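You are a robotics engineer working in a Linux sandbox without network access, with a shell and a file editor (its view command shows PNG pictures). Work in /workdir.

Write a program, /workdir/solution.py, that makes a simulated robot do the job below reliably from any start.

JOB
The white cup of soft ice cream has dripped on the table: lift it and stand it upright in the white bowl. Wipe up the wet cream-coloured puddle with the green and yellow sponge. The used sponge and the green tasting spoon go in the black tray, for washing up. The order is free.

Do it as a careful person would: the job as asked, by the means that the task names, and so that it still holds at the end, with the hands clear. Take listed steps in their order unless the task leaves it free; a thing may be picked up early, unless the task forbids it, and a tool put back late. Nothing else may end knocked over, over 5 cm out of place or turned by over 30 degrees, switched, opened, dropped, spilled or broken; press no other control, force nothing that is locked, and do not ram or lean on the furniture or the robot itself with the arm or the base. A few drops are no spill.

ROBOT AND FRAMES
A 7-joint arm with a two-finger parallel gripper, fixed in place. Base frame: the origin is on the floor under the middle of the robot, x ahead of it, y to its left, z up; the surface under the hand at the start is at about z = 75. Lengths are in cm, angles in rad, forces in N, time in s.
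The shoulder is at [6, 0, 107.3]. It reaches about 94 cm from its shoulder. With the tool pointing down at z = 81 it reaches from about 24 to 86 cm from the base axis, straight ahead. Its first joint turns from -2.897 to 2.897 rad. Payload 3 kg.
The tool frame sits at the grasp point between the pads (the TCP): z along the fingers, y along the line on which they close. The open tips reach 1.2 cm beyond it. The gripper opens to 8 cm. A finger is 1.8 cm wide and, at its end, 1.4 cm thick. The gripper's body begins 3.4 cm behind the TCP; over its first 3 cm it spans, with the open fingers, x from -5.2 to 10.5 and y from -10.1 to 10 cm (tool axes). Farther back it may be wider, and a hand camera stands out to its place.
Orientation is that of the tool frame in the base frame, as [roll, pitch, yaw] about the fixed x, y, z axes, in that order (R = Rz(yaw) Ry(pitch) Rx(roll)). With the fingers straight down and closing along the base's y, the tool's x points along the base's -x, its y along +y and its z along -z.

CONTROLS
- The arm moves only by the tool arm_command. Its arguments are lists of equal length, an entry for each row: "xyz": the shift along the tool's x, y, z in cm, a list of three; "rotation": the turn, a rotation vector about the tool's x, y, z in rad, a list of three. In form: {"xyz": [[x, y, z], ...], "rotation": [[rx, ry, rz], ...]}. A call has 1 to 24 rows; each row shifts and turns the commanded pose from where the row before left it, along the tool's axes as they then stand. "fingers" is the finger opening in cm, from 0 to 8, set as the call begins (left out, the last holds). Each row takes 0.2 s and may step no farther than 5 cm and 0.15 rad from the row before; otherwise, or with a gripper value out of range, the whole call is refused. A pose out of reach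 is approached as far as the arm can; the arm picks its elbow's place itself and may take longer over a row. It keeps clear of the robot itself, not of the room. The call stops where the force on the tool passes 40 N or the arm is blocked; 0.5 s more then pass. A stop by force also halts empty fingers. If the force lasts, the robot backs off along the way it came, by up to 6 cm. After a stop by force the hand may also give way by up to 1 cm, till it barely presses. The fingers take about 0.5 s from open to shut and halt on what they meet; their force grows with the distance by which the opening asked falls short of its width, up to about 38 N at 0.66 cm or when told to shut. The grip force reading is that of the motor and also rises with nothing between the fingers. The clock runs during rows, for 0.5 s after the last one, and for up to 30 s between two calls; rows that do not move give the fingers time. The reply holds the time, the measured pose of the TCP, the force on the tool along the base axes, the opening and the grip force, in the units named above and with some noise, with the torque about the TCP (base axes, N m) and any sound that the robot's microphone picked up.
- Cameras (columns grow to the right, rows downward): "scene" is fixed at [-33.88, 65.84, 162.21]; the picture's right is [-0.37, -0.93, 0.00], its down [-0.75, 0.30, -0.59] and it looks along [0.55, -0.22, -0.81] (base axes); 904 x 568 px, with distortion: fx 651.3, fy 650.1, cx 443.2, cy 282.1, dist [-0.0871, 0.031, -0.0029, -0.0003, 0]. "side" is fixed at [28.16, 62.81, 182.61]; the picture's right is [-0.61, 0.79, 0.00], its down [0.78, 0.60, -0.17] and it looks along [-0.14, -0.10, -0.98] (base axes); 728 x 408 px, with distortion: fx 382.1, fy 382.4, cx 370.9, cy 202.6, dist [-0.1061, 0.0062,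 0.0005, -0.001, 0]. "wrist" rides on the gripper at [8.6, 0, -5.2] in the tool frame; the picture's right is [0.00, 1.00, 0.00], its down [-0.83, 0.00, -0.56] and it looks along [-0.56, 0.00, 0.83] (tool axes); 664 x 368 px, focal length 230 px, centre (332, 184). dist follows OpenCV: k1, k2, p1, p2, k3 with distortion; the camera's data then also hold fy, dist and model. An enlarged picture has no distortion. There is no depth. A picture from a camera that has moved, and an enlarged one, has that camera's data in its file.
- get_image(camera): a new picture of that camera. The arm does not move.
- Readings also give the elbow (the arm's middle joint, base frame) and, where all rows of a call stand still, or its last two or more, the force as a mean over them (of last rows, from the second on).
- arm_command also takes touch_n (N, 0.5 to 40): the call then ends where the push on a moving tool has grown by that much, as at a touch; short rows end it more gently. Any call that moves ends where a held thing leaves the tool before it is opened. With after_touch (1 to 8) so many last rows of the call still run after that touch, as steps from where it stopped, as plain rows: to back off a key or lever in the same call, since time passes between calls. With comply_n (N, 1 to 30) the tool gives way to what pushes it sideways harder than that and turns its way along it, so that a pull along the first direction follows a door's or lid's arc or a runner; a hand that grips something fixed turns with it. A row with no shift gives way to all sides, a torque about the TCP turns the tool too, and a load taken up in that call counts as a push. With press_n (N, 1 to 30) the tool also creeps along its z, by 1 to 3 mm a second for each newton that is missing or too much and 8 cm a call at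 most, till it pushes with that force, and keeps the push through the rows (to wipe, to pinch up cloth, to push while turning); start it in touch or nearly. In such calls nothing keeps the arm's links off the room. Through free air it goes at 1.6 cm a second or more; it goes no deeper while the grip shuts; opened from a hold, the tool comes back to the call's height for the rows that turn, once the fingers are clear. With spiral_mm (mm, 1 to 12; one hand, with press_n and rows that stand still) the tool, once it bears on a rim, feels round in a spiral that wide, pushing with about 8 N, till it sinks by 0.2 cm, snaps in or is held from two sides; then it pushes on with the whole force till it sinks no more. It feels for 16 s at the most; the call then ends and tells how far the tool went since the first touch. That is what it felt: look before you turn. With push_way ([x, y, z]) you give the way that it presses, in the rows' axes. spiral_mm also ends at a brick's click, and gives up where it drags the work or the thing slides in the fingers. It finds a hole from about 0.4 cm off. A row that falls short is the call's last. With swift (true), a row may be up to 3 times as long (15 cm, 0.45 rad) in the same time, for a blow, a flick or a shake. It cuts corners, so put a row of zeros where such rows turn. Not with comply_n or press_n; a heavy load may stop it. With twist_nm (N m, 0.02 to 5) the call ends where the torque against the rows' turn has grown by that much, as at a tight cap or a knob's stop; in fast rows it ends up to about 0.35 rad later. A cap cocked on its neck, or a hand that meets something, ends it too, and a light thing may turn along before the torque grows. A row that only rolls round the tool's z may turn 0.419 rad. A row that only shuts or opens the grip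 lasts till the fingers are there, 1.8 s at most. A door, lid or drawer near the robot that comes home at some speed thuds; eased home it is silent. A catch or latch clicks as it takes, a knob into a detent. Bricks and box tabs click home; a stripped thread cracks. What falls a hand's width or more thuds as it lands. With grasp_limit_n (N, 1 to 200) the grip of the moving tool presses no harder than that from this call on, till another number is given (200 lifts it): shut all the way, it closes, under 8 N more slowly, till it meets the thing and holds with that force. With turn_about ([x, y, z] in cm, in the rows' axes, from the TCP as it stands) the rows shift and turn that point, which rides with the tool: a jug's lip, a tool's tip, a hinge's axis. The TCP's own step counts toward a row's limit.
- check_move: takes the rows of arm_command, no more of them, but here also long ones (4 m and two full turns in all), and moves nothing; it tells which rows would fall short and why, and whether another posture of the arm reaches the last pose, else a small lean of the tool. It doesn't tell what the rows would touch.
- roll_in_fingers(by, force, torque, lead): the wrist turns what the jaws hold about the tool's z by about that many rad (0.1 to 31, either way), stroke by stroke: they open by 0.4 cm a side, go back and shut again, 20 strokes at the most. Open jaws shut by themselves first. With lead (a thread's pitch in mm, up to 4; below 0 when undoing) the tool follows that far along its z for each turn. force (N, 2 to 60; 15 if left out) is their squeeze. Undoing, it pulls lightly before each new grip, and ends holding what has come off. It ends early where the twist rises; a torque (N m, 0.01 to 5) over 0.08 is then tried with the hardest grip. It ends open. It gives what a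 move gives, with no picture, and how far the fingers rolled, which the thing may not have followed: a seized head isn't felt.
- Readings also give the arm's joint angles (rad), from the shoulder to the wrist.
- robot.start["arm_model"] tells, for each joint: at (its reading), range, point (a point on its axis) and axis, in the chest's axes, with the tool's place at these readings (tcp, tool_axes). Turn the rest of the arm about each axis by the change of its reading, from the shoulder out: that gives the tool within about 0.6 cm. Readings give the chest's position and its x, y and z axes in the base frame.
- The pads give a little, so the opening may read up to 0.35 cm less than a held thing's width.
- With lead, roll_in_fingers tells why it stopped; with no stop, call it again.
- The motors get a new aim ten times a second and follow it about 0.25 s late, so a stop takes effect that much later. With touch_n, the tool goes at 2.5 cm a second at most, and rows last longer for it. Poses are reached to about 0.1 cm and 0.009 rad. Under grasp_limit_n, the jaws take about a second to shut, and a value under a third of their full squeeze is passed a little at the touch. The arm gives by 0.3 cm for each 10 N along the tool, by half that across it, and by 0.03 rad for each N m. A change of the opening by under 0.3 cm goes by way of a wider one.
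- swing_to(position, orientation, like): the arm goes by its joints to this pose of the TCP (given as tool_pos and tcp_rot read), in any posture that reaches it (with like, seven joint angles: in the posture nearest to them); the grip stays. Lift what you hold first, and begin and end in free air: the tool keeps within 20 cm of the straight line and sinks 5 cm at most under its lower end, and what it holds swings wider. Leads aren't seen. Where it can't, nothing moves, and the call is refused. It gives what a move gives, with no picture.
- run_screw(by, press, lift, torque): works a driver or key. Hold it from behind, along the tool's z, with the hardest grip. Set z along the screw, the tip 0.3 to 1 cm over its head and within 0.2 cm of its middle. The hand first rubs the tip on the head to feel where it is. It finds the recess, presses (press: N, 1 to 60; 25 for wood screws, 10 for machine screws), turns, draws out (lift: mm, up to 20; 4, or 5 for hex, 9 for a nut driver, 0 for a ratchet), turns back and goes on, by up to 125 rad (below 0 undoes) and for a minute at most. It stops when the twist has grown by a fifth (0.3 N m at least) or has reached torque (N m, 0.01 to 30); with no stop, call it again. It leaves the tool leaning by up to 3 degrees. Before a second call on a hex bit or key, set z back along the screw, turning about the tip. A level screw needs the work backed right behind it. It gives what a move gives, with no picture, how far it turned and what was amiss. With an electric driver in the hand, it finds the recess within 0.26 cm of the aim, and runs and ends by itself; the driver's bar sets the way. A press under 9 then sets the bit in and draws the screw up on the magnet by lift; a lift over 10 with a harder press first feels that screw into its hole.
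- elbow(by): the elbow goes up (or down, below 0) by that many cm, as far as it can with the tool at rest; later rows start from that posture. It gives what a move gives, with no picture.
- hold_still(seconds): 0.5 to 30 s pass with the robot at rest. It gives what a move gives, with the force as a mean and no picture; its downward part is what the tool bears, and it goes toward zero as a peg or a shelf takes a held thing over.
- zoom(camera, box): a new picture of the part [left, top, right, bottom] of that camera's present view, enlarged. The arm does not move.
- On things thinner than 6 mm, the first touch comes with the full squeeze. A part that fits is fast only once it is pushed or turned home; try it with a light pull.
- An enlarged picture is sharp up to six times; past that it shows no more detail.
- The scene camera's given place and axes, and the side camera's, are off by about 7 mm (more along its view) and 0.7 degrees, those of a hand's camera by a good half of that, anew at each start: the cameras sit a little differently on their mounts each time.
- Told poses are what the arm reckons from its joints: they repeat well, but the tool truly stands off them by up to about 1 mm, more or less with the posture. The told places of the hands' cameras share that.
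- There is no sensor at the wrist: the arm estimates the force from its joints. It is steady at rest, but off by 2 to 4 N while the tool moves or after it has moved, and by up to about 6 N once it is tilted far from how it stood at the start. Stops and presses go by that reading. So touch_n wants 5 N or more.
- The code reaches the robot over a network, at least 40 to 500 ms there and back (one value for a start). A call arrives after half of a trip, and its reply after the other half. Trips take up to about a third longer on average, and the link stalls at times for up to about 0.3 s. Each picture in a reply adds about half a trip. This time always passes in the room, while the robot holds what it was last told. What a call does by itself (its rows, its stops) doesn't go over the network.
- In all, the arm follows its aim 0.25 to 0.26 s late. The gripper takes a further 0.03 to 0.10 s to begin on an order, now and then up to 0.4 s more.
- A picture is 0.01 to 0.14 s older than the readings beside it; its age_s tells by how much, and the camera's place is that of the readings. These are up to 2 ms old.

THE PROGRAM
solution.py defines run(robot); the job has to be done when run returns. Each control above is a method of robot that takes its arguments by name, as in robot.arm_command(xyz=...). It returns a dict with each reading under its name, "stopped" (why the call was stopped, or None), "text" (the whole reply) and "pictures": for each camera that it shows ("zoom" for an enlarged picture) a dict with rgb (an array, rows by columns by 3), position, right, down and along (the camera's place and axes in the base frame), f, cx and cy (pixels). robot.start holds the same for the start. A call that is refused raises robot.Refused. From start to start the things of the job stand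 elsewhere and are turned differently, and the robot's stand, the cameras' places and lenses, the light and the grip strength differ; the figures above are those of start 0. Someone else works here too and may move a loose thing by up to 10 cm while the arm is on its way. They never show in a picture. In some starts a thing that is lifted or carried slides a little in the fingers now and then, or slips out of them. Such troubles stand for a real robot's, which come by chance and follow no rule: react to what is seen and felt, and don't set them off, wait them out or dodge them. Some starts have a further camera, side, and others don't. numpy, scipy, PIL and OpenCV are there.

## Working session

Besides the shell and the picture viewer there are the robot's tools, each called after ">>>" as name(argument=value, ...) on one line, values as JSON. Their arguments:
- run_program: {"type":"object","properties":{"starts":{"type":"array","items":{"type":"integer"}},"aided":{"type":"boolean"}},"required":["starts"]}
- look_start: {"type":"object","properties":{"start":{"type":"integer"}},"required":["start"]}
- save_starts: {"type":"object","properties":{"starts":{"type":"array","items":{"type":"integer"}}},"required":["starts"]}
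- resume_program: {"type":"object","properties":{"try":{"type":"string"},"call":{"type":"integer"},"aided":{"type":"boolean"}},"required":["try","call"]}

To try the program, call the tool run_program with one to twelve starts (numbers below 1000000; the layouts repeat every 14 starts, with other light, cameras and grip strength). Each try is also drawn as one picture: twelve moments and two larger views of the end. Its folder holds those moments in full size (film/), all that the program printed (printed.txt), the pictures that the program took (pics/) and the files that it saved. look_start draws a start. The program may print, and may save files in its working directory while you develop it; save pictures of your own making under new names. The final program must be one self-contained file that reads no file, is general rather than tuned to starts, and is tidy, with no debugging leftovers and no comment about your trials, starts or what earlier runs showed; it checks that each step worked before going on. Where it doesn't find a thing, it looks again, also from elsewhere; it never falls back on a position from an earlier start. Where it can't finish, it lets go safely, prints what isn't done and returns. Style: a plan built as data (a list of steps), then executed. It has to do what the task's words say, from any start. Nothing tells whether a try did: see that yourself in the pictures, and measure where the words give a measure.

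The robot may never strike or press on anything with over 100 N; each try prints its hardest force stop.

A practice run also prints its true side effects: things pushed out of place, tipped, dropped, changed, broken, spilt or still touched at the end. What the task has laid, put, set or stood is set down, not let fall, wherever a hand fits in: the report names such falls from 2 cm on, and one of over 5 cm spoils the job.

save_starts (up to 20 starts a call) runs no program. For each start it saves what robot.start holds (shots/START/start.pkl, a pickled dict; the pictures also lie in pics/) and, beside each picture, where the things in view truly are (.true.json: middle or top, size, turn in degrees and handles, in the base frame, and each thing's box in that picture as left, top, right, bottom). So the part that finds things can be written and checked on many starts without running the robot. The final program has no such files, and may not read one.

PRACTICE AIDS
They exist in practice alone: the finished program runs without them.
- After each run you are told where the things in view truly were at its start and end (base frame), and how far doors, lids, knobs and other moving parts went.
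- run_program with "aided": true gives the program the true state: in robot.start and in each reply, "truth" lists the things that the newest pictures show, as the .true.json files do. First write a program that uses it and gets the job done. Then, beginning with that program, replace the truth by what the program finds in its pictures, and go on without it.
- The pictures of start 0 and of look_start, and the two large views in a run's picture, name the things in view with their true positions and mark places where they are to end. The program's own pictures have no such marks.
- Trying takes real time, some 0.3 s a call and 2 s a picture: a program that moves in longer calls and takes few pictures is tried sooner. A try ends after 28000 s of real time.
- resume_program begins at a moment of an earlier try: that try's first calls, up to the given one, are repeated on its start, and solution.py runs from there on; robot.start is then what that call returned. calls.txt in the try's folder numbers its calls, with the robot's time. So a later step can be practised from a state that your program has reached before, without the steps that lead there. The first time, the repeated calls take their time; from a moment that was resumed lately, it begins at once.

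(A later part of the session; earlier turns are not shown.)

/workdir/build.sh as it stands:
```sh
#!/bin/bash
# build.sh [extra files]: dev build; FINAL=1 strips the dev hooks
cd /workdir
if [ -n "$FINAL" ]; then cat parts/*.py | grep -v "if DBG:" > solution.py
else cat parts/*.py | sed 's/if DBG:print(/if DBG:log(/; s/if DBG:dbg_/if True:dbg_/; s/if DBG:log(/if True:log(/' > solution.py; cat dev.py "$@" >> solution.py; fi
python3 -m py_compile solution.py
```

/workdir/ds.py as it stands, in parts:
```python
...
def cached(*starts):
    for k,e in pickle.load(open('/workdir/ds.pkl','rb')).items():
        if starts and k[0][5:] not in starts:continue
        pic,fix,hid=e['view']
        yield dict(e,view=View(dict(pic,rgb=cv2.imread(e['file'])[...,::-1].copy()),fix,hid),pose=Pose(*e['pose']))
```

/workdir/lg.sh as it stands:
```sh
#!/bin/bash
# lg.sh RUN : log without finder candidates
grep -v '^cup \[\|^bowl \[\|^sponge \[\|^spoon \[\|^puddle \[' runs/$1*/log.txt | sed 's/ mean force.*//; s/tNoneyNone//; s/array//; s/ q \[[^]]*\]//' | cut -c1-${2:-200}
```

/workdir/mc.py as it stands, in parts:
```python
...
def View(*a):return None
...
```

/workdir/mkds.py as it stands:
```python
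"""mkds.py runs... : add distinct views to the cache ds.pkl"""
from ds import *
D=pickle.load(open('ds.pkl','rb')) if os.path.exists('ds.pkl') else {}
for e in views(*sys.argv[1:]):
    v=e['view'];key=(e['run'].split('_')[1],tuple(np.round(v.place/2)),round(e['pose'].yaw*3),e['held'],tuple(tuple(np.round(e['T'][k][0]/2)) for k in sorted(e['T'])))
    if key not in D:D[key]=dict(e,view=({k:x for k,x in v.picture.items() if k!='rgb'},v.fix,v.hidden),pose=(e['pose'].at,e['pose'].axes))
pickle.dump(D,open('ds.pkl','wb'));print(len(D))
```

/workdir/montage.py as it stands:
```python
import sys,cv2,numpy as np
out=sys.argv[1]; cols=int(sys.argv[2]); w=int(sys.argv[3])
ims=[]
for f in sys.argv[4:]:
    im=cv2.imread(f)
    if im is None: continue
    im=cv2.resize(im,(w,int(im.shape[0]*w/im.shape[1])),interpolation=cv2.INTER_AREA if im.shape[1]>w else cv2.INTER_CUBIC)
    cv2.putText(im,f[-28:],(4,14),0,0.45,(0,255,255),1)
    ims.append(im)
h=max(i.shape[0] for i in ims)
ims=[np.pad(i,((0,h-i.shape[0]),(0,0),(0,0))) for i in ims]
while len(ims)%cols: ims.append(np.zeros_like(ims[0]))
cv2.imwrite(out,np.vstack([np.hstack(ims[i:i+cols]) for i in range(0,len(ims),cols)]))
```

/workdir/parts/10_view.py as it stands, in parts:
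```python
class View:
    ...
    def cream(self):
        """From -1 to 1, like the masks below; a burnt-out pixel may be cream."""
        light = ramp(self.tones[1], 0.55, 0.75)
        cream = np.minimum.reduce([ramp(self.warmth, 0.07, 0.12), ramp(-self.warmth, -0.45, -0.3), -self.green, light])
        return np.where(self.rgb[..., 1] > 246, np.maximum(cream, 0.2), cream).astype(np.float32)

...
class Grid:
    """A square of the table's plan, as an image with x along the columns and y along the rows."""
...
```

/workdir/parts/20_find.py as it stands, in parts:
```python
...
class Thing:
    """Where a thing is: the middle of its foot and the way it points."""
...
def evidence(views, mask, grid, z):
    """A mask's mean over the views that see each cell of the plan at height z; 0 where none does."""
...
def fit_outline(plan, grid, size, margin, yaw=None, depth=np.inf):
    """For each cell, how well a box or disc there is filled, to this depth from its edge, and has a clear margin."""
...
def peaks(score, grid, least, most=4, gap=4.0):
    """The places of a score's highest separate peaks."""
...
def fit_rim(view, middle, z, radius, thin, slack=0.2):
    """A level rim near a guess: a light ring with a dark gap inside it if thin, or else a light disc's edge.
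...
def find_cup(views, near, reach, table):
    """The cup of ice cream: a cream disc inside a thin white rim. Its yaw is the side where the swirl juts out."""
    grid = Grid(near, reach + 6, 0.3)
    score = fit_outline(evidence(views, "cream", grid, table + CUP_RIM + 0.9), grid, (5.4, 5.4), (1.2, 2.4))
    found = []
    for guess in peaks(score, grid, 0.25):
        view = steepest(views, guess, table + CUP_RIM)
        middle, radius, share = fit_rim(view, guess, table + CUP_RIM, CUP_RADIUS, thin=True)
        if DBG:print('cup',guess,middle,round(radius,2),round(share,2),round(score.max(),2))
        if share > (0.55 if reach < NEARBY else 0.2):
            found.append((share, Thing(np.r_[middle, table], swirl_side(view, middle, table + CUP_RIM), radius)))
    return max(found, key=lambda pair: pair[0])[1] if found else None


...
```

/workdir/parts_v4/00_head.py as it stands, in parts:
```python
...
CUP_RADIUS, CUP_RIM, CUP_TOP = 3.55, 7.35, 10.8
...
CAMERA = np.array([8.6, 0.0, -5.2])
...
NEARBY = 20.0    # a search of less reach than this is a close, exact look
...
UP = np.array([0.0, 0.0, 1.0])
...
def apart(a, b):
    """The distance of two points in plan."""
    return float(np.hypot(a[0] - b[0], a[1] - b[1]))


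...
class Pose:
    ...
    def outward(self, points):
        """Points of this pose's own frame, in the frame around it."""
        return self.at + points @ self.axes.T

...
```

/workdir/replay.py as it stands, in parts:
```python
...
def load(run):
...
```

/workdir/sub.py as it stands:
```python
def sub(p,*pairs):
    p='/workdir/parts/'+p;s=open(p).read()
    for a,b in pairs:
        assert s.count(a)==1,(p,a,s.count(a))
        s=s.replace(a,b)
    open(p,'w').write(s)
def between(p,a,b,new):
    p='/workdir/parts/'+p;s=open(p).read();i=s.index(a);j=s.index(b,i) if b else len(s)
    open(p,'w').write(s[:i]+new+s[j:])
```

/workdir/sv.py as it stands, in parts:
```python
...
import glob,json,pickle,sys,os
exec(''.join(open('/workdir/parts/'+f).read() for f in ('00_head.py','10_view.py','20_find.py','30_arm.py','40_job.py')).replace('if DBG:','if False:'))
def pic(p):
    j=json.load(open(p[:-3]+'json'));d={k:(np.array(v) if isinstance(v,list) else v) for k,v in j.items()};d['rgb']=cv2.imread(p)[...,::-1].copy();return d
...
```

>>> run_program(starts=[808082,200002,200003,200004,200005,200006,200007,200008,200009,200010,200011,200012])

```text
start 808082: the program ran to its end; ended at 209 s after 108 calls; force stops 0; side effects: none; picture: runs/021_start808082/film.png
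truly, at the start (base frame, cm): small white ice cream cup middle [30.3, 45.5, 80.4], turned 89.0 degrees; sundae bowl middle [45.2, 80.6, 77.3], turned 133.0 degrees; tasting spoon middle [42.4, 33.3, 75.2], turned 44.0 degrees; serving tray middle [13.2, 53.5, 75.8], turned -12.0 degrees; sponge middle [21.3, 75.1, 76.6]
truly, at the end (base frame, cm): small white ice cream cup middle [45.1, 80.8, 81.1], turned 122.0 degrees; sundae bowl middle [45.2, 80.6, 77.3], turned 133.0 degrees; tasting spoon middle [14.6, 61.1, 75.6], turned -12.0 degrees; serving tray middle [13.3, 53.7, 75.8], turned -12.0 degrees; sponge middle [13.2, 52.8, 77.0]; grey data lead middle [-14.5, 47.1, 75.2]; data lead plug middle [-11.5, 77.2, 75.3], turned 105.0 degrees; marker pen middle [-7.0, 85.0, 75.9], turned -175.0 degrees
The job is done.

start 200002: the program ran to its end; ended at 201 s after 108 calls; force stops 0; side effects: none; picture: runs/021_start200002/film.png
truly, at the start (base frame, cm): small white ice cream cup middle [43.7, 49.4, 80.4], turned -60.0 degrees; sundae bowl middle [48.7, 64.9, 77.3], turned -3.0 degrees; tasting spoon middle [30.0, 51.4, 75.2], turned 165.0 degrees; serving tray middle [6.9, 47.6, 75.8], turned -175.0 degrees; sponge middle [13.3, 78.3, 76.6]
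truly, at the end (base frame, cm): small white ice cream cup middle [48.9, 64.9, 81.1], turned -86.0 degrees; sundae bowl middle [48.7, 64.9, 77.3], turned -3.0 degrees; tasting spoon middle [6.3, 55.1, 75.6], turned -175.0 degrees; serving tray middle [6.9, 47.6, 75.8], turned -175.0 degrees; sponge middle [7.1, 46.7, 77.0]; grey data lead middle [-19.5, 47.1, 75.2]
The job is done.

start 200003: the program ran to its end; ended at 243 s after 124 calls; force stops 0; side effects: none; picture: runs/021_start200003/film.png
truly, at the start (base frame, cm): small white ice cream cup middle [20.8, 56.5, 80.4], turned -32.0 degrees; sundae bowl middle [50.9, 72.2, 77.3], turned 172.0 degrees; tasting spoon middle [44.7, 36.7, 75.2], turned -67.0 degrees; serving tray middle [13.2, 42.1, 75.8], turned -90.0 degrees; sponge middle [13.8, 68.6, 76.6]; reset key middle [59.2, -7.7, 114.8], slid to -0.0 (shut 0.0, open 0.2); upper right head knob middle [69.3, -3.9, 103.8], turned to 0.0 degrees (shut 0.0, open 180.0); firm key middle [61.5, -7.7, 114.8], slid to -0.0 (shut 0.0, open 0.2); lower right head knob middle [69.3, -3.9, 94.7], turned to 0.0 degrees (shut 0.0, open 180.0); vanilla lever middle [74.5, 1.5, 111.0], turned to -0.0 degrees (shut 0.0, open 40.0); twist lever middle [80.7, 1.5, 111.0], turned to -0.0 degrees (shut 0.0, open 40.0); chocolate lever middle [87.0, 1.5, 111.0], turned to -0.0 degrees (shut 0.0, open 40.0)
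truly, at the end (base frame, cm): small white ice cream cup middle [51.1, 72.2, 81.1], turned -81.0 degrees; sundae bowl middle [50.9, 72.2, 77.3], turned 172.0 degrees; tasting spoon middle [20.8, 42.0, 75.6], turned -90.0 degrees; serving tray middle [13.2, 42.1, 75.8], turned -90.0 degrees; sponge middle [12.3, 42.0, 77.0]; grey data lead middle [-14.5, 47.1, 75.2]
truly, parts that move: reset key slides from 0 (shut) to 2 (open) mm: -0 at the start, -0 to -0 on the way, -0 at the end; upper right head knob turns from 0 (shut) to 180 (open) degrees: 0 at the start, 0 to 0 on the way, 0 at the end; firm key slides from 0 (shut) to 2 (open) mm: -0 at the start, -0 to -0 on the way, -0 at the end; lower right head knob turns from 0 (shut) to 180 (open) degrees: 0 at the start, 0 to 0 on the way, 0 at the end; vanilla lever turns from 0 (shut) to 40 (open) degrees: -0 at the start, -0 to -0 on the way, -0 at the end; twist lever turns from 0 (shut) to 40 (open) degrees: -0 at the start, -0 to -0 on the way, -0 at the end; chocolate lever turns from 0 (shut) to 40 (open) degrees: -0 at the start, -0 to -0 on the way, -0 at the end
Setback in 'stand the cup in the bowl': stopped in row 8: the held thing left the tool; the commanded pose is now the measured one
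The job is done.

start 200004: the program ran to its end; ended at 207 s after 109 calls; force stops 0; side effects: none; picture: runs/021_start200004/film.png
truly, at the start (base frame, cm): small white ice cream cup middle [28.4, 47.3, 80.4], turned -133.0 degrees; sundae bowl middle [31.1, 80.0, 77.3], turned -39.0 degrees; tasting spoon middle [46.1, 52.3, 75.2], turned 113.0 degrees; serving tray middle [9.7, 33.8, 75.8], turned -177.0 degrees; sponge middle [4.5, 75.6, 76.6]
truly, at the end (base frame, cm): small white ice cream cup middle [31.2, 80.0, 81.1], turned -115.0 degrees; sundae bowl middle [31.1, 80.0, 77.3], turned -39.0 degrees; tasting spoon middle [9.6, 41.7, 75.6], turned -177.0 degrees; serving tray middle [9.7, 34.2, 75.8], turned -177.0 degrees; sponge middle [9.9, 33.3, 77.0]; grey data lead middle [-19.5, 47.1, 75.2]
The job is done.

start 200005: the program ran to its end; ended at 195 s after 111 calls; force stops 0; side effects: none; picture: runs/021_start200005/film.png
truly, at the start (base frame, cm): small white ice cream cup middle [39.5, 49.6, 80.4], turned 73.0 degrees; sundae bowl middle [37.8, 83.0, 77.3], turned 26.0 degrees; tasting spoon middle [47.0, 50.2, 75.2], turned -95.0 degrees; serving tray middle [18.7, 48.8, 75.8], turned -88.0 degrees; sponge middle [4.4, 74.7, 76.6]
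truly, at the end (base frame, cm): small white ice cream cup middle [37.8, 83.3, 81.1], turned 110.0 degrees; sundae bowl middle [37.8, 83.0, 77.3], turned 26.0 degrees; tasting spoon middle [26.5, 48.9, 75.6], turned -88.0 degrees; serving tray middle [18.9, 48.8, 75.8], turned -88.0 degrees; sponge middle [18.1, 48.8, 77.0]; grey data lead middle [-19.5, 47.1, 75.2]
The job is done.

start 200006: the program ran to its end; ended at 215 s after 108 calls; force stops 0; side effects: none; picture: runs/021_start200006/film.png
truly, at the start (base frame, cm): small white ice cream cup middle [30.3, 45.5, 80.4], turned 89.0 degrees; sundae bowl middle [45.2, 80.6, 77.3], turned 133.0 degrees; tasting spoon middle [42.4, 33.3, 75.2], turned 44.0 degrees; serving tray middle [13.2, 53.5, 75.8], turned -12.0 degrees; sponge middle [21.3, 75.1, 76.6]
truly, at the end (base frame, cm): small white ice cream cup middle [45.1, 80.6, 81.1], turned 112.0 degrees; sundae bowl middle [45.2, 80.6, 77.3], turned 133.0 degrees; tasting spoon middle [14.8, 60.8, 75.6], turned -12.0 degrees; serving tray middle [13.2, 53.5, 75.8], turned -12.0 degrees; sponge middle [13.2, 52.5, 77.0]; grey data lead middle [-14.5, 47.1, 75.2]; data lead plug middle [-11.5, 77.2, 75.3], turned 105.0 degrees; marker pen middle [-7.0, 85.0, 75.9], turned -175.0 degrees
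The job is done.

start 200007: the program ran to its end; ended at 235 s after 110 calls; force stops 0; side effects: none; picture: runs/021_start200007/film.png
truly, at the start (base frame, cm): small white ice cream cup middle [48.1, 44.9, 80.4], turned 6.0 degrees; sundae bowl middle [48.1, 60.6, 77.3], turned 170.0 degrees; tasting spoon middle [26.1, 37.7, 75.2], turned -52.0 degrees; serving tray middle [6.8, 41.4, 75.8], turned 170.0 degrees; sponge middle [16.7, 80.2, 76.6]; grey data lead middle [-19.5, 47.1, 75.2]
truly, at the end (base frame, cm): small white ice cream cup middle [48.3, 60.8, 81.1], turned 104.0 degrees; sundae bowl middle [48.1, 60.6, 77.3], turned 170.0 degrees; tasting spoon middle [8.2, 48.6, 75.6], turned -10.0 degrees; serving tray middle [6.8, 41.4, 75.8], turned 170.0 degrees; sponge middle [6.9, 40.3, 77.0]; grey data lead middle [-19.5, 47.1, 75.2]
The job is done.

start 200008: the program ran to its end; ended at 191 s after 107 calls; force stops 0; side effects: none; picture: runs/021_start200008/film.png
truly, at the start (base frame, cm): small white ice cream cup middle [33.7, 49.0, 80.4], turned 79.0 degrees; sundae bowl middle [32.3, 81.7, 77.3], turned -28.0 degrees; tasting spoon middle [43.7, 51.7, 75.2], turned -54.0 degrees; serving tray middle [8.6, 53.2, 75.8], turned -91.0 degrees; sponge middle [10.5, 76.4, 76.6]; grey data lead middle [-19.5, 47.1, 75.2]
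truly, at the end (base frame, cm): small white ice cream cup middle [32.3, 81.8, 81.1], turned 111.0 degrees; sundae bowl middle [32.3, 81.7, 77.3], turned -28.0 degrees; tasting spoon middle [15.9, 53.0, 75.6], turned -91.0 degrees; serving tray middle [8.3, 53.2, 75.8], turned -91.0 degrees; sponge middle [7.3, 53.3, 77.0]; grey data lead middle [-19.5, 47.1, 75.2]; data lead plug middle [-16.4, 77.2, 75.3], turned 105.0 degrees
The job is done.

start 200009: the program ran to its end; ended at 202 s after 120 calls; force stops 0; side effects: none; picture: runs/021_start200009/film.png
truly, at the start (base frame, cm): small white ice cream cup middle [43.0, 61.9, 80.4], turned -121.0 degrees; sundae bowl middle [36.8, 82.8, 77.3], turned -143.0 degrees; tasting spoon middle [47.5, 50.1, 75.2], turned -44.0 degrees; serving tray middle [6.8, 53.3, 75.8], turned 6.0 degrees; sponge middle [10.3, 76.0, 76.6]; grey data lead middle [-19.5, 47.1, 75.2]
truly, at the end (base frame, cm): small white ice cream cup middle [36.9, 83.0, 81.1], turned -101.0 degrees; sundae bowl middle [36.8, 82.8, 77.3], turned -143.0 degrees; tasting spoon middle [5.9, 60.6, 75.6], turned 7.0 degrees; serving tray middle [6.8, 53.3, 75.8], turned 6.0 degrees; sponge middle [7.1, 52.3, 77.0]; grey data lead middle [-19.5, 47.1, 75.2]; data lead plug middle [-16.4, 77.2, 75.3], turned 105.0 degrees
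Setback in 'put the spoon in the tray': the spoon has been moved
The job is done.

start 200010: the program ran to its end; ended at 196 s after 108 calls; force stops 0; side effects: none; picture: runs/021_start200010/film.png
truly, at the start (base frame, cm): small white ice cream cup middle [47.2, 62.5, 80.4], turned 35.0 degrees; sundae bowl middle [38.3, 82.9, 77.3], turned -55.0 degrees; tasting spoon middle [48.0, 50.1, 75.2], turned -117.0 degrees; serving tray middle [15.7, 50.3, 75.8], turned -122.0 degrees; sponge middle [5.9, 80.2, 76.6]; grey data lead middle [-14.5, 52.1, 75.2]
truly, at the end (base frame, cm): small white ice cream cup middle [38.4, 83.1, 81.1], turned 108.0 degrees; sundae bowl middle [38.3, 82.9, 77.3], turned -55.0 degrees; tasting spoon middle [9.4, 54.1, 75.6], turned -122.0 degrees; serving tray middle [16.0, 50.1, 75.8], turned -122.0 degrees; sponge middle [16.7, 49.7, 77.0]; grey data lead middle [-14.5, 52.1, 75.2]
The job is done.

start 200011: the program ran to its end; ended at 232 s after 108 calls; force stops 0; side effects: none; picture: runs/021_start200011/film.png
truly, at the start (base frame, cm): small white ice cream cup middle [47.5, 58.1, 80.4], turned -91.0 degrees; sundae bowl middle [30.8, 76.9, 77.3], turned 8.0 degrees; tasting spoon middle [46.1, 46.0, 75.2], turned -123.0 degrees; serving tray middle [10.4, 39.5, 75.8], turned 179.0 degrees; sponge middle [6.2, 75.5, 76.6]; grey data lead middle [-19.5, 47.1, 75.2]
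truly, at the end (base frame, cm): small white ice cream cup middle [30.8, 76.8, 81.1], turned -63.0 degrees; sundae bowl middle [30.8, 76.9, 77.3], turned 8.0 degrees; tasting spoon middle [10.3, 47.0, 75.6], turned 179.0 degrees; serving tray middle [10.4, 39.5, 75.8], turned 179.0 degrees; sponge middle [10.3, 38.6, 77.0]; grey data lead middle [-19.5, 47.1, 75.2]
The job is done.

start 200012: the program ran to its end; ended at 214 s after 117 calls; force stops 0; side effects: none; picture: runs/021_start200012/film.png
truly, at the start (base frame, cm): small white ice cream cup middle [41.7, 64.4, 80.4], turned -180.0 degrees; sundae bowl middle [37.1, 75.4, 77.3], turned -90.0 degrees; tasting spoon middle [44.8, 47.5, 75.2], turned -63.0 degrees; serving tray middle [18.7, 38.7, 75.8], turned -66.0 degrees; sponge middle [21.3, 79.3, 76.6]; grey data lead middle [-19.5, 47.1, 75.2]
truly, at the end (base frame, cm): small white ice cream cup middle [36.7, 76.0, 81.1], turned -157.0 degrees; sundae bowl middle [37.1, 75.4, 77.3], turned -90.0 degrees; tasting spoon middle [25.4, 41.7, 75.6], turned -65.0 degrees; serving tray middle [18.7, 38.7, 75.8], turned -66.0 degrees; sponge middle [17.6, 38.3, 77.0]; grey data lead middle [-19.5, 47.1, 75.2]
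Setback in 'stand the cup in the bowl': the cup has been moved
The job is done.
```

```bash
cd /workdir; cp solution.py solution_021.py; rm -rf parts_v5; cp -r parts parts_v5; ./build.sh
```

```text
(no output)
```

>>> run_program(starts=[200012,999990], aided=true)

```text
start 200012: the program ran to its end; ended at 215 s after 121 calls; force stops 0; side effects: none; picture: runs/022_start200012/film.png
truly, at the start (base frame, cm): small white ice cream cup middle [41.7, 64.4, 80.4], turned -180.0 degrees; sundae bowl middle [37.1, 75.4, 77.3], turned -90.0 degrees; tasting spoon middle [44.8, 47.5, 75.2], turned -63.0 degrees; serving tray middle [18.7, 38.7, 75.8], turned -66.0 degrees; sponge middle [21.3, 79.3, 76.6]; grey data lead middle [-19.5, 47.1, 75.2]
truly, at the end (base frame, cm): small white ice cream cup middle [37.1, 75.5, 81.1], turned -163.0 degrees; sundae bowl middle [37.1, 75.4, 77.3], turned -90.0 degrees; tasting spoon middle [25.5, 41.7, 75.6], turned -66.0 degrees; serving tray middle [18.7, 38.7, 75.8], turned -66.0 degrees; sponge middle [17.7, 38.2, 77.0]; grey data lead middle [-19.5, 47.1, 75.2]
Setback in 'stand the cup in the bowl': the cup has been moved
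The job is done.

start 999990: the program ran to its end; ended at 270 s after 128 calls; force stops 0; side effects: none; picture: runs/022_start999990/film.png
truly, at the start (base frame, cm): small white ice cream cup middle [43.7, 49.4, 80.4], turned -60.0 degrees; sundae bowl middle [48.7, 64.9, 77.3], turned -3.0 degrees; tasting spoon middle [30.0, 51.4, 75.2], turned 165.0 degrees; serving tray middle [6.9, 47.6, 75.8], turned -175.0 degrees; sponge middle [13.3, 78.3, 76.6]; grey data lead middle [-19.5, 47.1, 75.2]
truly, at the end (base frame, cm): small white ice cream cup middle [48.8, 64.8, 81.1], turned -82.0 degrees; sundae bowl middle [48.7, 64.9, 77.3], turned -3.0 degrees; tasting spoon middle [6.8, 55.1, 75.6], turned -175.0 degrees; serving tray middle [6.9, 47.4, 75.8], turned -175.0 degrees; sponge middle [7.0, 46.6, 77.0]; grey data lead middle [-19.5, 47.1, 75.2]
Setback in 'stand the cup in the bowl': stopped in row 8: the held thing left the tool; the commanded pose is now the measured one
The job is done.
```

```bash
cd /workdir && cp solution_021.py solution.py; for s in 200012 999990; do ./lg.sh 022_start$s 210 | grep -v '^tray \[\|^OTHERS' | awk '/SETBACK/&&!f{f=1} /===== put the spoon/{exit} f' | grep -v 'FOUND \(spoon\|sponge\|tray\)' | sed 's/F \[[^]]*\]//; s/stopped in row.*//' | cut -c1-150; echo; done
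```

```text
SETBACK the cup has been moved
 30.6 [41.06, 64.24, 91.79]  o 8.0 0.2  
 32.3 [33.06, 73.81, 94.8]  o 8.0 0.0 swing 
FOUND bowl 1 (([36.97, 75.37, 75.  ]), 0, 5.55) err -0.13 -0.03
 33.6 [34.67, 72.19, 94.85]  o 8.0 0.1  
FOUND cup 1 (([41.45, 64.6 , 75.7 ]), 345, 3.43) err -0.25 +0.20
 35.4 [37.45, 63.47, 94.9]  o 8.0 0.0 swing 
FOUND cup 1 (([41.59, 64.31, 75.  ]), 10, 3.54) err -0.11 -0.09
FOUND cup 1 (([41.59, 64.36, 75.  ]), 10, 3.54) err -0.11 -0.04
FOUND bowl 1 (([36.96, 75.41, 75.  ]), 0, 5.55) err -0.14 +0.01
 37.6 [41.1, 64.18, 91.81]  o 8.0 0.2 swing 
FOUND cup 1 (([41.55, 64.29, 75.  ]), 10, 3.54) err -0.15 -0.11
 39.4 [41.09, 64.3, 85.8]  o 8.0 0.0 {'fingers': 8.0} 
FOUND cup 1 (([41.57, 64.35, 75.  ]), 10, 3.55) err -0.13 -0.05
 40.8 [41.04, 64.17, 82.78]  o 8.0 0.0  
FOUND cup 1 (([41.47, 64.3 , 75.  ]), 5, 3.54) err -0.23 -0.10
 43.7 [41.06, 64.18, 81.83]  o 8.0 0.0 {'touch_n': 5} 
 46.0 [41.06, 64.18, 81.83]  o 6.59 10.4 {'fingers': 6.1, 'grasp_limit_n': 12} 
 48.3 [41.08, 64.16, 86.51]  o 6.59 11.0   cup[41.7, 64.4, 85.1]t0y-180.0
 49.5 [41.0, 64.16, 87.9]  o 6.59 10.4   cup[41.7, 64.3, 86.5]t0y-180.0
 52.4 [26.76, 70.01, 88.1]  o 6.59 10.4   cup[27.4, 70.4, 86.7]t0y-163.0
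FOUND bowl 1 (([37.03, 75.39, 75.  ]), 0, 5.53) err -0.07 -0.01
INHAND [-0.03  0.03] 3.42 0.79
 55.1 [36.6, 75.2, 87.99]  o 6.59 10.6   cup[37.2, 75.6, 86.6]t0y-162.0
 56.0 [36.54, 75.02, 87.0]  o 6.59 10.7   cup[37.1, 75.4, 85.6]t0y-163.0
 59.2 [36.46, 75.08, 83.32]  o 6.59 11.3 {'touch_n': 5}  cup[37.1, 75.5, 81.9]t0y-163.0
 62.5 [36.5, 75.08, 82.51]  o 6.59 10.6 {'touch_n': 5}  cup[37.1, 75.4, 81.1]t0y-163.0 
 64.2 [36.5, 75.08, 82.51]  o 8.0 0.0 {'fingers': 8.0, 'grasp_limit_n': 200}  cup[37.1, 75.5, 81.1]t0y-163.0
 65.9 [35.12, 74.24, 91.77]  o 8.0 0.1  
 67.6 [33.03, 73.79, 94.81]  o 8.0 0.1 swing 
FOUND cup 1 (([36.97, 75.4 , 75.7 ]), 25, 3.55) err -0.13 -0.10
FOUND bowl 1 (([36.98, 75.35, 75.  ]), 0, 5.59) err -0.12 -0.05

SETBACK 
 52.3 [43.25, 49.21, 86.56]  o 6.1 0.1  
 54.2 [43.25, 49.21, 86.56]  o 8.01 0.0 {'fingers': 8.0, 'grasp_limit_n': 200} 
 56.3 [42.09, 48.21, 95.8]  o 8.01 0.1  
 59.6 [44.59, 64.22, 94.84]  o 8.01 0.2 swing 
FOUND bowl 1 (([48.75, 64.96, 74.99]), 0, 5.58) err +0.05 +0.06
 62.5 [39.49, 49.08, 94.78]  o 8.01 0.2 swing 
FOUND cup 1 (([43.67, 49.54, 74.99]), 135, 3.55) err +0.07 +0.04
FOUND cup 1 (([43.65, 49.53, 74.99]), 135, 3.55) err +0.05 +0.03
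FOUND bowl 1 (([48.79, 65.04, 74.99]), 0, 5.58) err +0.09 +0.14
 66.7 [43.27, 49.18, 91.83]  o 8.01 0.1 swing 
FOUND cup 1 (([43.64, 49.54, 74.99]), 135, 3.6) err +0.04 +0.04
 69.1 [43.26, 49.22, 85.76]  o 8.01 0.1 {'fingers': 8.0} 
FOUND cup 1 (([43.68, 49.6 , 74.99]), 135, 3.58) err +0.08 +0.10
 71.1 [43.31, 49.22, 82.77]  o 8.01 0.0  
FOUND cup 1 (([43.68, 49.63, 74.99]), 135, 3.58) err +0.08 +0.13
 74.5 [43.33, 49.2, 81.83]  o 8.01 0.0 {'touch_n': 5} 
 77.0 [43.35, 49.18, 81.82]  o 6.61 9.5 {'fingers': 6.1, 'grasp_limit_n': 12} 
 79.5 [43.37, 49.19, 86.52]  o 6.61 9.3   cup[43.7, 49.5, 85.1]t0y-55.0
 83.1 [37.74, 61.66, 86.47]  o 6.61 9.4   cup[38.1, 61.8, 85.0]t0y-82.0
FOUND bowl 1 (([48.88, 65.04, 74.99]), 0, 5.53) err +0.18 +0.14
INHAND [-0.19  0.17] 3.5 0.7
 85.1 [37.59, 61.63, 88.01]  o 6.61 8.8   cup[38.0, 61.8, 86.6]t0y-82.0
 87.7 [48.43, 64.76, 87.98]  o 6.61 9.2   cup[48.8, 64.9, 86.6]t0y-82.0
 88.8 [48.41, 64.65, 87.03]  o 6.61 8.9   cup[48.8, 64.8, 85.6]t0y-82.0
 92.3 [48.38, 64.58, 83.36]  o 6.61 8.7 {'touch_n': 5}  cup[48.8, 64.7, 81.9]t0y-82.0
 95.8 [48.42, 64.63, 82.52]  o 6.61 9.1 {'touch_n': 5}  cup[48.8, 64.8, 81.1]t0y-82.0 
 97.7 [48.42, 64.63, 82.52]  o 8.01 0.0 {'fingers': 8.0, 'grasp_limit_n': 200} 
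 99.6 [46.97, 64.17, 91.75]  o 8.01 0.1  
101.5 [44.61, 64.2, 94.82]  o 8.01 0.0 swing 
FOUND cup 1 (([48.78, 64.85, 75.69]), 110, 3.52) err -0.02 +0.05
FOUND bowl 1 (([48.73, 64.97, 74.99]), 0, 5.61) err +0.03 +0.07
```

```bash
cd /workdir && grep -B14 -m1 SETBACK runs/022_start200012/log.txt | cut -c1-170; cd runs/022_start200012/pics; ls *wrist.png | sed -n 8,11p; python3 ../../../montage.py ../../../v/c.png 2 664 $(ls *wrist.png | sed -n 9,10p)
```

```text
bowl [43.06 64.34] False [43.42 65.14] 5.42 0.2 0.84
bowl [43.06 64.34] True [42.85 65.09] 5.35 0.26 0.84
bowl [30.76 63.14] False [29.94 64.15] 5.33 0.23 0.84
bowl [30.76 63.14] True [31.26 63.98] 5.26 0.09 0.84
FOUND bowl 1 (array([36.94, 75.47, 75.  ]), 0, 5.55) err -0.16 +0.07
spoon [45.05 46.45] 11.27 [2.76 1.29] 2.76
FOUND spoon 1 (array([44.65, 47.26, 75.  ]), -63, 0.0) err -0.15 -0.24
FOUND sponge 1 None 
 28.5 [41.14, 64.26, 91.78] q [1.1, 0.6, 0.0, 1.7, -1.3, 0.7, -1.2] F [0.1, -1.3, 1.5] o 8.0 0.1 swing 
cup [41.69 64.43] [41.57 64.26] 3.54 0.87 0.98
cup [33.89 64.43] [34.55 65.03] 3.57 0.22 0.98
cup [42.59 54.83] [43.14 54.4 ] 3.52 0.24 0.98
cup [38.39 72.83] [38.58 73.66] 3.7 0.87 0.98
FOUND cup 1 (array([38.58, 73.66, 75.  ]), 260, 3.7) err -3.12 +9.26
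SETBACK the cup has been moved
020_wrist.png
022_wrist.png
027_wrist.png
029_wrist.png
```

View /workdir/v/c.png

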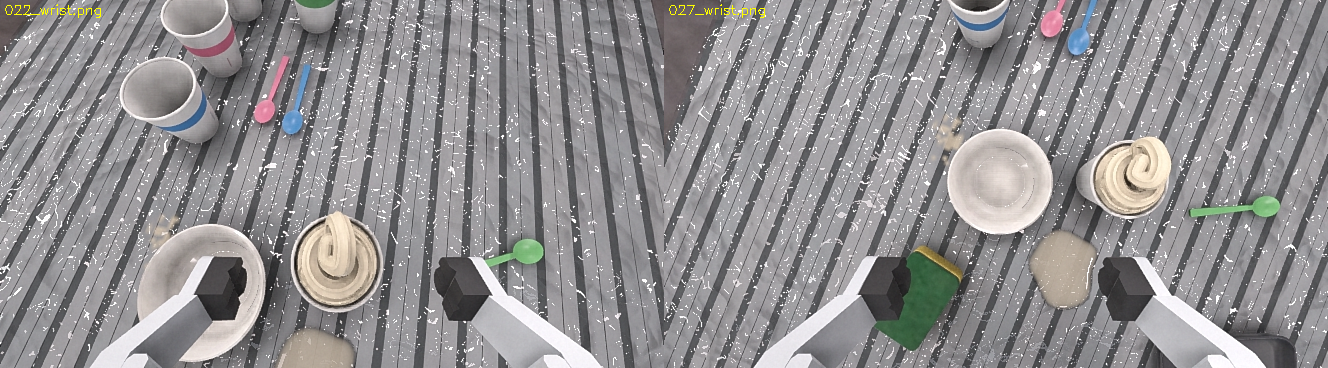

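```bash
cd /workdir; python3 mkds.py '022_start200012' '022_start999990' '020_start808082' 2>&1 | tail -2; cat t_any.py | cut -c1-240; cat ds.py | head -20 | cut -c1-200
```

```text
829
from ds import *
import replay
name=sys.argv[1];seen=set();res=[];bad=[]
Z={'cup':7,'bowl':4.5,'spoon':.3,'sponge':3,'tray':1.5}[name];R={'cup':3,'bowl':4.5,'spoon':3,'sponge':3.5,'tray':8}[name]
for e in cached(*sys.argv[2:]):
    if name not in e['T'] or e['held']==name:continue
    c,y=e['T'][name];v=e['view']
    key=(e['run'],tuple(np.round(v.place/2)),round(e['pose'].yaw*3),e['held'],tuple(np.round(c)),tuple(np.round(e['T']['cup'][0])) if name=='bowl' else 0)
    if key in seen:continue
    seen.add(key)
    s=shown(v,c,75+Z,R)
    if s<.6 or apart(c,v.place)>22:continue
    lv=75.
    if name=='cup':
        if c[2]<80:continue
        lv+=.7*(c[2]>80.8)
    if name in('spoon','sponge') and apart(c,e['T']['tray'][0])<10:lv+=.4
    out=[];replay.DBG=True;replay.print=lambda *a:out.append(' '.join(map(str,a[1:])))
    t=FINDERS[name]([v],np.r_[c[:2]+[.5,-.4],lv],14,lv)
    err=t and apart(t.at,c);res.append(err)
    if not t or err>.45 or os.environ.get("ALL"):
        bad.append(e['file']);print(e['run'],e['n'],e['held'],round(s,2),'h',round(v.place[2]-75),'d',round(apart(c,v.place)),'cupin' if apart(e['T']['cup'][0],e['T']['bowl'][0])<2 else '',c[:2],out[:int(os.environ.get("N",2))],t and (t.at[
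ok=np.array([r for r in res if r is not None]);print(len(res),len(ok),np.percentile(ok,[50,90,100]))
os.system('python3 montage.py v/a.png 4 420 '+' '.join(bad[::max(1,len(bad)//16+1)][:16]))
"""Cache of replayed views"""
from replay import *
def views(*runs):
    for r in runs:
        for e in load(r):
            e['run']=r;e['n']=int(e['file'][-13:-10]);yield e
def pick(run,*ns):return [e for e in views(run) if e['n'] in ns]
def tile(ims,cols,out):
    ims=[np.clip(i,0,255).astype(np.uint8) for i in ims];ims=[cv2.cvtColor(i,cv2.COLOR_GRAY2BGR) if i.ndim==2 else i for i in ims]
    while len(ims)%cols:ims.append(ims[0]*0)
    cv2.imwrite(out,np.vstack([np.hstack(ims[i:i+cols]) for i in range(0,len(ims),cols)]))
def cached(*starts):
    for k,e in pickle.load(open('/workdir/ds.pkl','rb')).items():
        if starts and k[0][5:] not in starts:continue
        pic,fix,hid=e['view']
        yield dict(e,view=View(dict(pic,rgb=cv2.imread(e['file'])[...,::-1].copy()),fix,hid),pose=Pose(*e['pose']))
```

```bash
cd /workdir && cat > t_fill.py <<'E'
from ds import *
rows=[];seen=set()
for e in cached():
    if 'cup' not in e['T'] or 'bowl' not in e['T']:continue
    c,_=e['T']['cup'];b=e['T']['bowl'][0];v=e['view']
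    key=(e['run'],tuple(np.round(v.place/2)),round(e['pose'].yaw*3),e['held'],tuple(np.round(c)))
    if key in seen or c[2]<80 or min(apart(c,v.place),apart(b,v.place))>25:continue
    seen.add(key);lv=75+.7*(80.8<c[2]<81.5);near=c if apart(c,v.place)<25 else b
    grid=Grid(near,20,.3);cream=evidence([v],'cream',grid,lv+CUP_RIM+.9);score=fit_outline(cream,grid,(5.4,5.4),(1.2,2.4))
    for g in peaks(score,grid,.25):
        m,r,share=fit_rim(v,g,lv+CUP_RIM,CUP_RADIUS,thin=True)
        if share<=.55:continue
        fill=cream[np.linalg.norm(grid.xy-m,axis=2)<2.7].mean();sc=score[tuple(np.rint((g-grid.corner)/.3).astype(int)[::-1])]
        rows.append((apart(m,c)<1.5,e['held']=='cup',round(share,2),round(float(fill),2),round(float(sc),2),round(r,2),e['run'],e['n'],round(apart(m,b),1),round(apart(c,v.place))))
pickle.dump(rows,open('fill.pkl','wb'))
T=[r for r in rows if r[0] and not r[1]];F=[r for r in rows if not r[0] and not(r[1] and r[8]>8)]
print(len(T),len(F));print('true lowest fill',*sorted([r[2:] for r in T],key=lambda r:r[1])[:10],sep='\n')
print('false',*sorted([r[1:] for r in F],key=lambda r:-r[2])[:14],sep='\n')
E
time python3 t_fill.py | sed 's/np.float64//g'
```

```text
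282 4
true lowest fill
((0.67), 0.08, 0.37, (3.42), '022_start999990', 157, 0.1, 19)
((0.67), 0.09, 0.38, (3.39), '013_start21', 82, 0.6, 24)
((0.71), 0.11, 0.39, (3.46), '013_start26', 136, 0.1, 19)
((0.73), 0.12, 0.4, (3.49), '014_start29', 17, 33.6, 21)
((0.63), 0.13, 0.37, (3.51), '014_start36', 10, 12.0, 13)
((0.59), 0.15, 0.33, (3.56), '011_start1', 9, 33.5, 5)
((0.87), 0.16, 0.53, (3.54), '011_start2', 44, 35.1, 1)
((0.77), 0.16, 0.44, (3.49), '014_start29', 24, 33.6, 21)
((0.79), 0.19, 0.46, (3.4), '014_start27', 186, 0.4, 18)
((0.94), 0.2, 0.56, (3.55), '011_start2', 7, 38.1, 7)
false
(False, (0.88), 0.0, 0.33, (3.89), '013_start22', 46, 1.8, 1)
(False, (0.75), -0.01, 0.33, (3.89), '013_start22', 21, 1.9, 1)
(False, (0.83), -0.08, 0.34, (3.82), '022_start200012', 22, 2.1, 1)
(False, (0.73), -0.11, 0.36, (3.71), '014_start36', 204, 2.4, 1)
real	0m26.986s
user	0m23.727s
sys	0m2.511s
```

```bash
cd /workdir && (N=0 python3 t_any.py cup | cut -c1-150 | tail -8) && cat > e_.py <<'E'
from sub import *
sub('20_find.py',('''    score = fit_outline(evidence(views, "cream", grid, table + CUP_RIM + 0.9), grid, (5.4, 5.4), (1.2, 2.4))
''','''    cream = evidence(views, "cream", grid, table + CUP_RIM + 0.9)
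    score = fit_outline(cream, grid, (5.4, 5.4), (1.2, 2.4))
'''),('''        if share > (0.55 if reach < NEARBY else 0.2):
            found.append((share, Thing(''','''        merit = share + cream[np.linalg.norm(grid.xy - middle, axis=2) < 2.7].mean() - 2 * abs(radius - CUP_RADIUS)
        if min(share, merit) > 0.55 or (reach > NEARBY and share > 0.2):
            found.append((merit, Thing('''))
E
python3 e_.py && echo AFTER && (N=0 python3 t_any.py cup | cut -c1-150 | tail -14); sed -n 98,114p parts/20_find.py
```

```text
009_start8 27 None 0.8 h 16 d 2  [41.7 64.4] [] None
013_start24 14 None 1.0 h 46 d 3  [29.3 47. ] [] None
014_start36 204 None 1.0 h 27 d 1  [41.7 64.4] [] [-3.38  9.  ]
253 251 [0.15 0.23 9.61]
AFTER
009_start8 27 None 0.8 h 16 d 2  [41.7 64.4] [] None
013_start24 14 None 1.0 h 46 d 3  [29.3 47. ] [] None
253 251 [0.15 0.23 0.33]


def find_cup(views, near, reach, table):
    """The cup of ice cream: a cream disc inside a thin white rim. Its yaw is the side where the swirl juts out."""
    grid = Grid(near, reach + 6, 0.3)
    cream = evidence(views, "cream", grid, table + CUP_RIM + 0.9)
    score = fit_outline(cream, grid, (5.4, 5.4), (1.2, 2.4))
    found = []
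    for guess in peaks(score, grid, 0.25):
        view = steepest(views, guess, table + CUP_RIM)
        middle, radius, share = fit_rim(view, guess, table + CUP_RIM, CUP_RADIUS, thin=True)
        if DBG:print('cup',guess,middle,round(radius,2),round(share,2),round(score.max(),2))
        merit = share + cream[np.linalg.norm(grid.xy - middle, axis=2) < 2.7].mean() - 2 * abs(radius - CUP_RADIUS)
        if min(share, merit) > 0.55 or (reach > NEARBY and share > 0.2):
            found.append((merit, Thing(np.r_[middle, table], swirl_side(view, middle, table + CUP_RIM), radius)))
    return max(found, key=lambda pair: pair[0])[1] if found else None
```

```bash
cd /workdir; mv sv.pkl sv_old.pkl; python3 sv.py runs/017_* runs/018_* runs/019_* runs/021_* | grep -v "miss \[\] rough err {} no rough \[\]"; python3 - <<'E'
from sv import *
A=pickle.load(open('sv_old.pkl','rb'));B=pickle.load(open('sv.pkl','rb'))
print('max change of surveyed cup',max(apart(A[k]['T']['cup'][0],B[k]['T']['cup'][0]) for k in A))
out=[]
for d in ('021_start200012','022_start200012','019_start999990','022_start999990'):
    fs=sorted(glob.glob(f'runs/{d}/pics/*wrist.png'));J=[json.load(open(f[:-3]+'json')) for f in fs]
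    b={'2':(37.1,75.4),'0':(48.7,64.9)}[d[-1]]
    k=[i for i,j in enumerate(J) if i>9 and 94<j['position'][2]<101 and 8<apart(j['position'],b)<14 and j['along'][2]<-.9 and i+1<len(J) and apart(J[i+1]['position'],b)<1.5]
    print(d,[(fs[i][-13:],J[i]['position']) for i in k]);out+=[fs[k[-1]],fs[k[-1]+1]] if k else []
os.system('python3 montage.py v/c.png 4 480 '+' '.join(out))
E
```

```text
017_start100 miss [] rough err {} no rough ['spoon']
017_start102 miss [] rough err {'cup': 23} no rough []
018_start114 miss [] rough err {'cup': 24} no rough []
018_start115 miss [] rough err {'tray': 27} no rough []
018_start116 miss [] rough err {} no rough ['spoon']
018_start121 miss [] rough err {'tray': 24} no rough []
018_start122 miss [] rough err {} no rough ['spoon']
_start678901 miss [] rough err {} no rough ['sponge']
_start808082 miss [] rough err {'cup': 62} no rough []
_start200002 miss [] rough err {'tray': 30} no rough []
_start200004 miss [] rough err {'tray': 26} no rough []
_start200005 miss ['spoon'] rough err {} no rough ['spoon']
_start200006 miss [] rough err {'cup': 25} no rough []
_start200011 miss [] rough err {} no rough ['bowl']
_start808082 miss [] rough err {'cup': 62} no rough []
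max change of surveyed cup 0.08627354751022019
021_start200012 [('046_wrist.png', [28.0, 70.75, 98.01])]
022_start200012 [('047_wrist.png', [28.04, 70.7, 98.13])]
019_start999990 [('055_wrist.png', [39.19, 62.22, 96.53])]
022_start999990 [('058_wrist.png', [39.15, 62.24, 96.56])]
```

View /workdir/v/c.png

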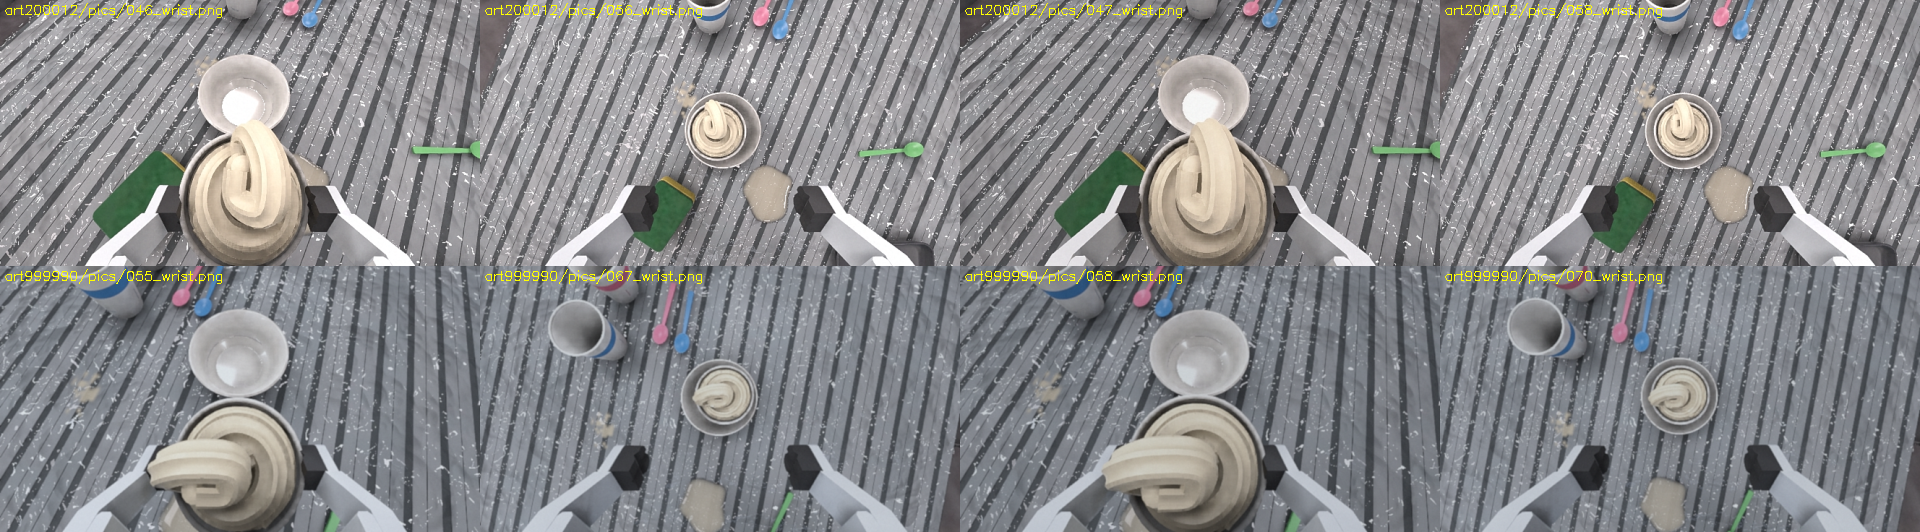

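```bash
cd /workdir && cat > t_inh.py <<'E'
from sv import *
D=pickle.load(open('sv.pkl','rb'))
def pose_of(d):
    v=View(d);cam=np.array([[0,1,0],[-.829,0,-.559],[-.559,0,.829]]).T;R=v.axes@Rotation.from_matrix(cam).as_matrix().T;return Pose(v.place-R@CAMERA,R)
def inhand():
  for d,o in D.items():
    b=o['T']['bowl'][0];fs=sorted(glob.glob(d+'/pics/*wrist.png'));J=[json.load(open(f[:-3]+'json')) for f in fs]
    k=[i for i,j in enumerate(J) if i>9 and 94<j['position'][2]<101 and 8<apart(j['position'],b)<14 and j['along'][2]<-.9 and i+1<len(J) and apart(J[i+1]['position'],b)<1.8]
    if k:p=pic(fs[k[-1]]);yield d,View(p,o['fix']),pose_of(p)
if __name__=='__main__':
  for d,v,h in inhand():
    rim=h.outward(np.array([.6,0,.5]))+.2*UP;fw=np.cross(h.axes[:,1],UP)*-1
    m,r,s=fit_rim(v,rim,rim[2],CUP_RADIUS,thin=True,slack=.45);e=np.r_[m-rim[:2],0]
    print(d[-6:],f'lat {e@h.axes[:,1]:+.2f} fwd {e@fw:+.2f} r {r:.2f} s {s:.2f}',end=' | ')
E
python3 t_inh.py | fold -w 184
```

```text
art100 lat +0.05 fwd -0.37 r 3.47 s 0.78 | art101 lat +0.09 fwd -0.41 r 3.43 s 0.75 | art102 lat +0.12 fwd -0.31 r 3.50 s 0.79 | art103 lat -0.04 fwd -0.39 r 3.43 s 0.73 | art104 lat +
0.08 fwd -0.22 r 3.58 s 0.73 | art105 lat -0.07 fwd -0.33 r 3.47 s 0.78 | art106 lat +0.03 fwd -0.05 r 3.48 s 0.75 | art107 lat -0.05 fwd -0.38 r 3.45 s 0.79 | art108 lat +0.04 fwd -0.
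12 r 3.53 s 0.75 | art109 lat +0.03 fwd -0.13 r 3.57 s 0.76 | art110 lat -0.09 fwd -0.15 r 3.54 s 0.75 | art111 lat -0.05 fwd -0.26 r 3.49 s 0.79 | art112 lat +0.03 fwd -0.22 r 3.50 s 
0.81 | art113 lat +0.05 fwd -0.15 r 3.50 s 0.65 | art114 lat -0.01 fwd -0.37 r 3.61 s 0.69 | art115 lat +0.06 fwd -0.45 r 3.52 s 0.71 | art116 lat +0.04 fwd -0.07 r 3.53 s 0.76 | art11
7 lat -0.03 fwd -0.08 r 3.57 s 0.79 | art118 lat +0.04 fwd -0.24 r 3.54 s 0.79 | art119 lat -0.02 fwd -0.33 r 3.44 s 0.80 | art120 lat +0.04 fwd -0.41 r 3.54 s 0.79 | art121 lat -0.02 
fwd -0.11 r 3.45 s 0.83 | art122 lat +0.00 fwd -0.32 r 3.44 s 0.71 | art123 lat -0.05 fwd -0.15 r 3.47 s 0.67 | 123456 lat -0.04 fwd -0.26 r 3.43 s 0.73 | t17011 lat +0.00 fwd -0.29 r 
3.52 s 0.79 | 250001 lat +0.06 fwd -0.23 r 3.50 s 0.78 | 314159 lat +0.07 fwd -0.30 r 3.56 s 0.73 | t40322 lat +0.01 fwd -0.28 r 3.57 s 0.77 | 420015 lat +0.09 fwd -0.48 r 3.50 s 0.69 
| rt5004 lat +0.04 fwd -0.07 r 3.50 s 0.83 | 555555 lat -0.07 fwd -0.42 r 3.39 s 0.78 | 678901 lat -0.01 fwd +0.08 r 3.31 s 0.53 | t77777 lat +0.02 fwd -0.22 r 3.53 s 0.77 | 999990 lat
 +0.03 fwd -0.39 r 3.30 s 0.73 | 200002 lat -0.07 fwd -0.50 r 3.60 s 0.74 | 200003 lat +0.02 fwd -0.33 r 3.58 s 0.74 | 200004 lat +0.02 fwd -0.25 r 3.48 s 0.75 | 200005 lat +0.01 fwd -
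0.55 r 3.38 s 0.72 | 200006 lat +0.01 fwd -0.18 r 3.52 s 0.77 | 200007 lat +0.15 fwd -0.39 r 3.58 s 0.74 | 200008 lat +0.07 fwd -0.21 r 3.58 s 0.79 | 200009 lat +0.03 fwd -0.34 r 3.47 
s 0.79 | 200010 lat +0.03 fwd -0.17 r 3.57 s 0.83 | 200011 lat -0.00 fwd -0.07 r 3.43 s 0.81 | 200012 lat -0.11 fwd -0.08 r 3.31 s 0.63 | 808082 lat -0.05 fwd -0.15 r 3.54 s 0.79 | 
```

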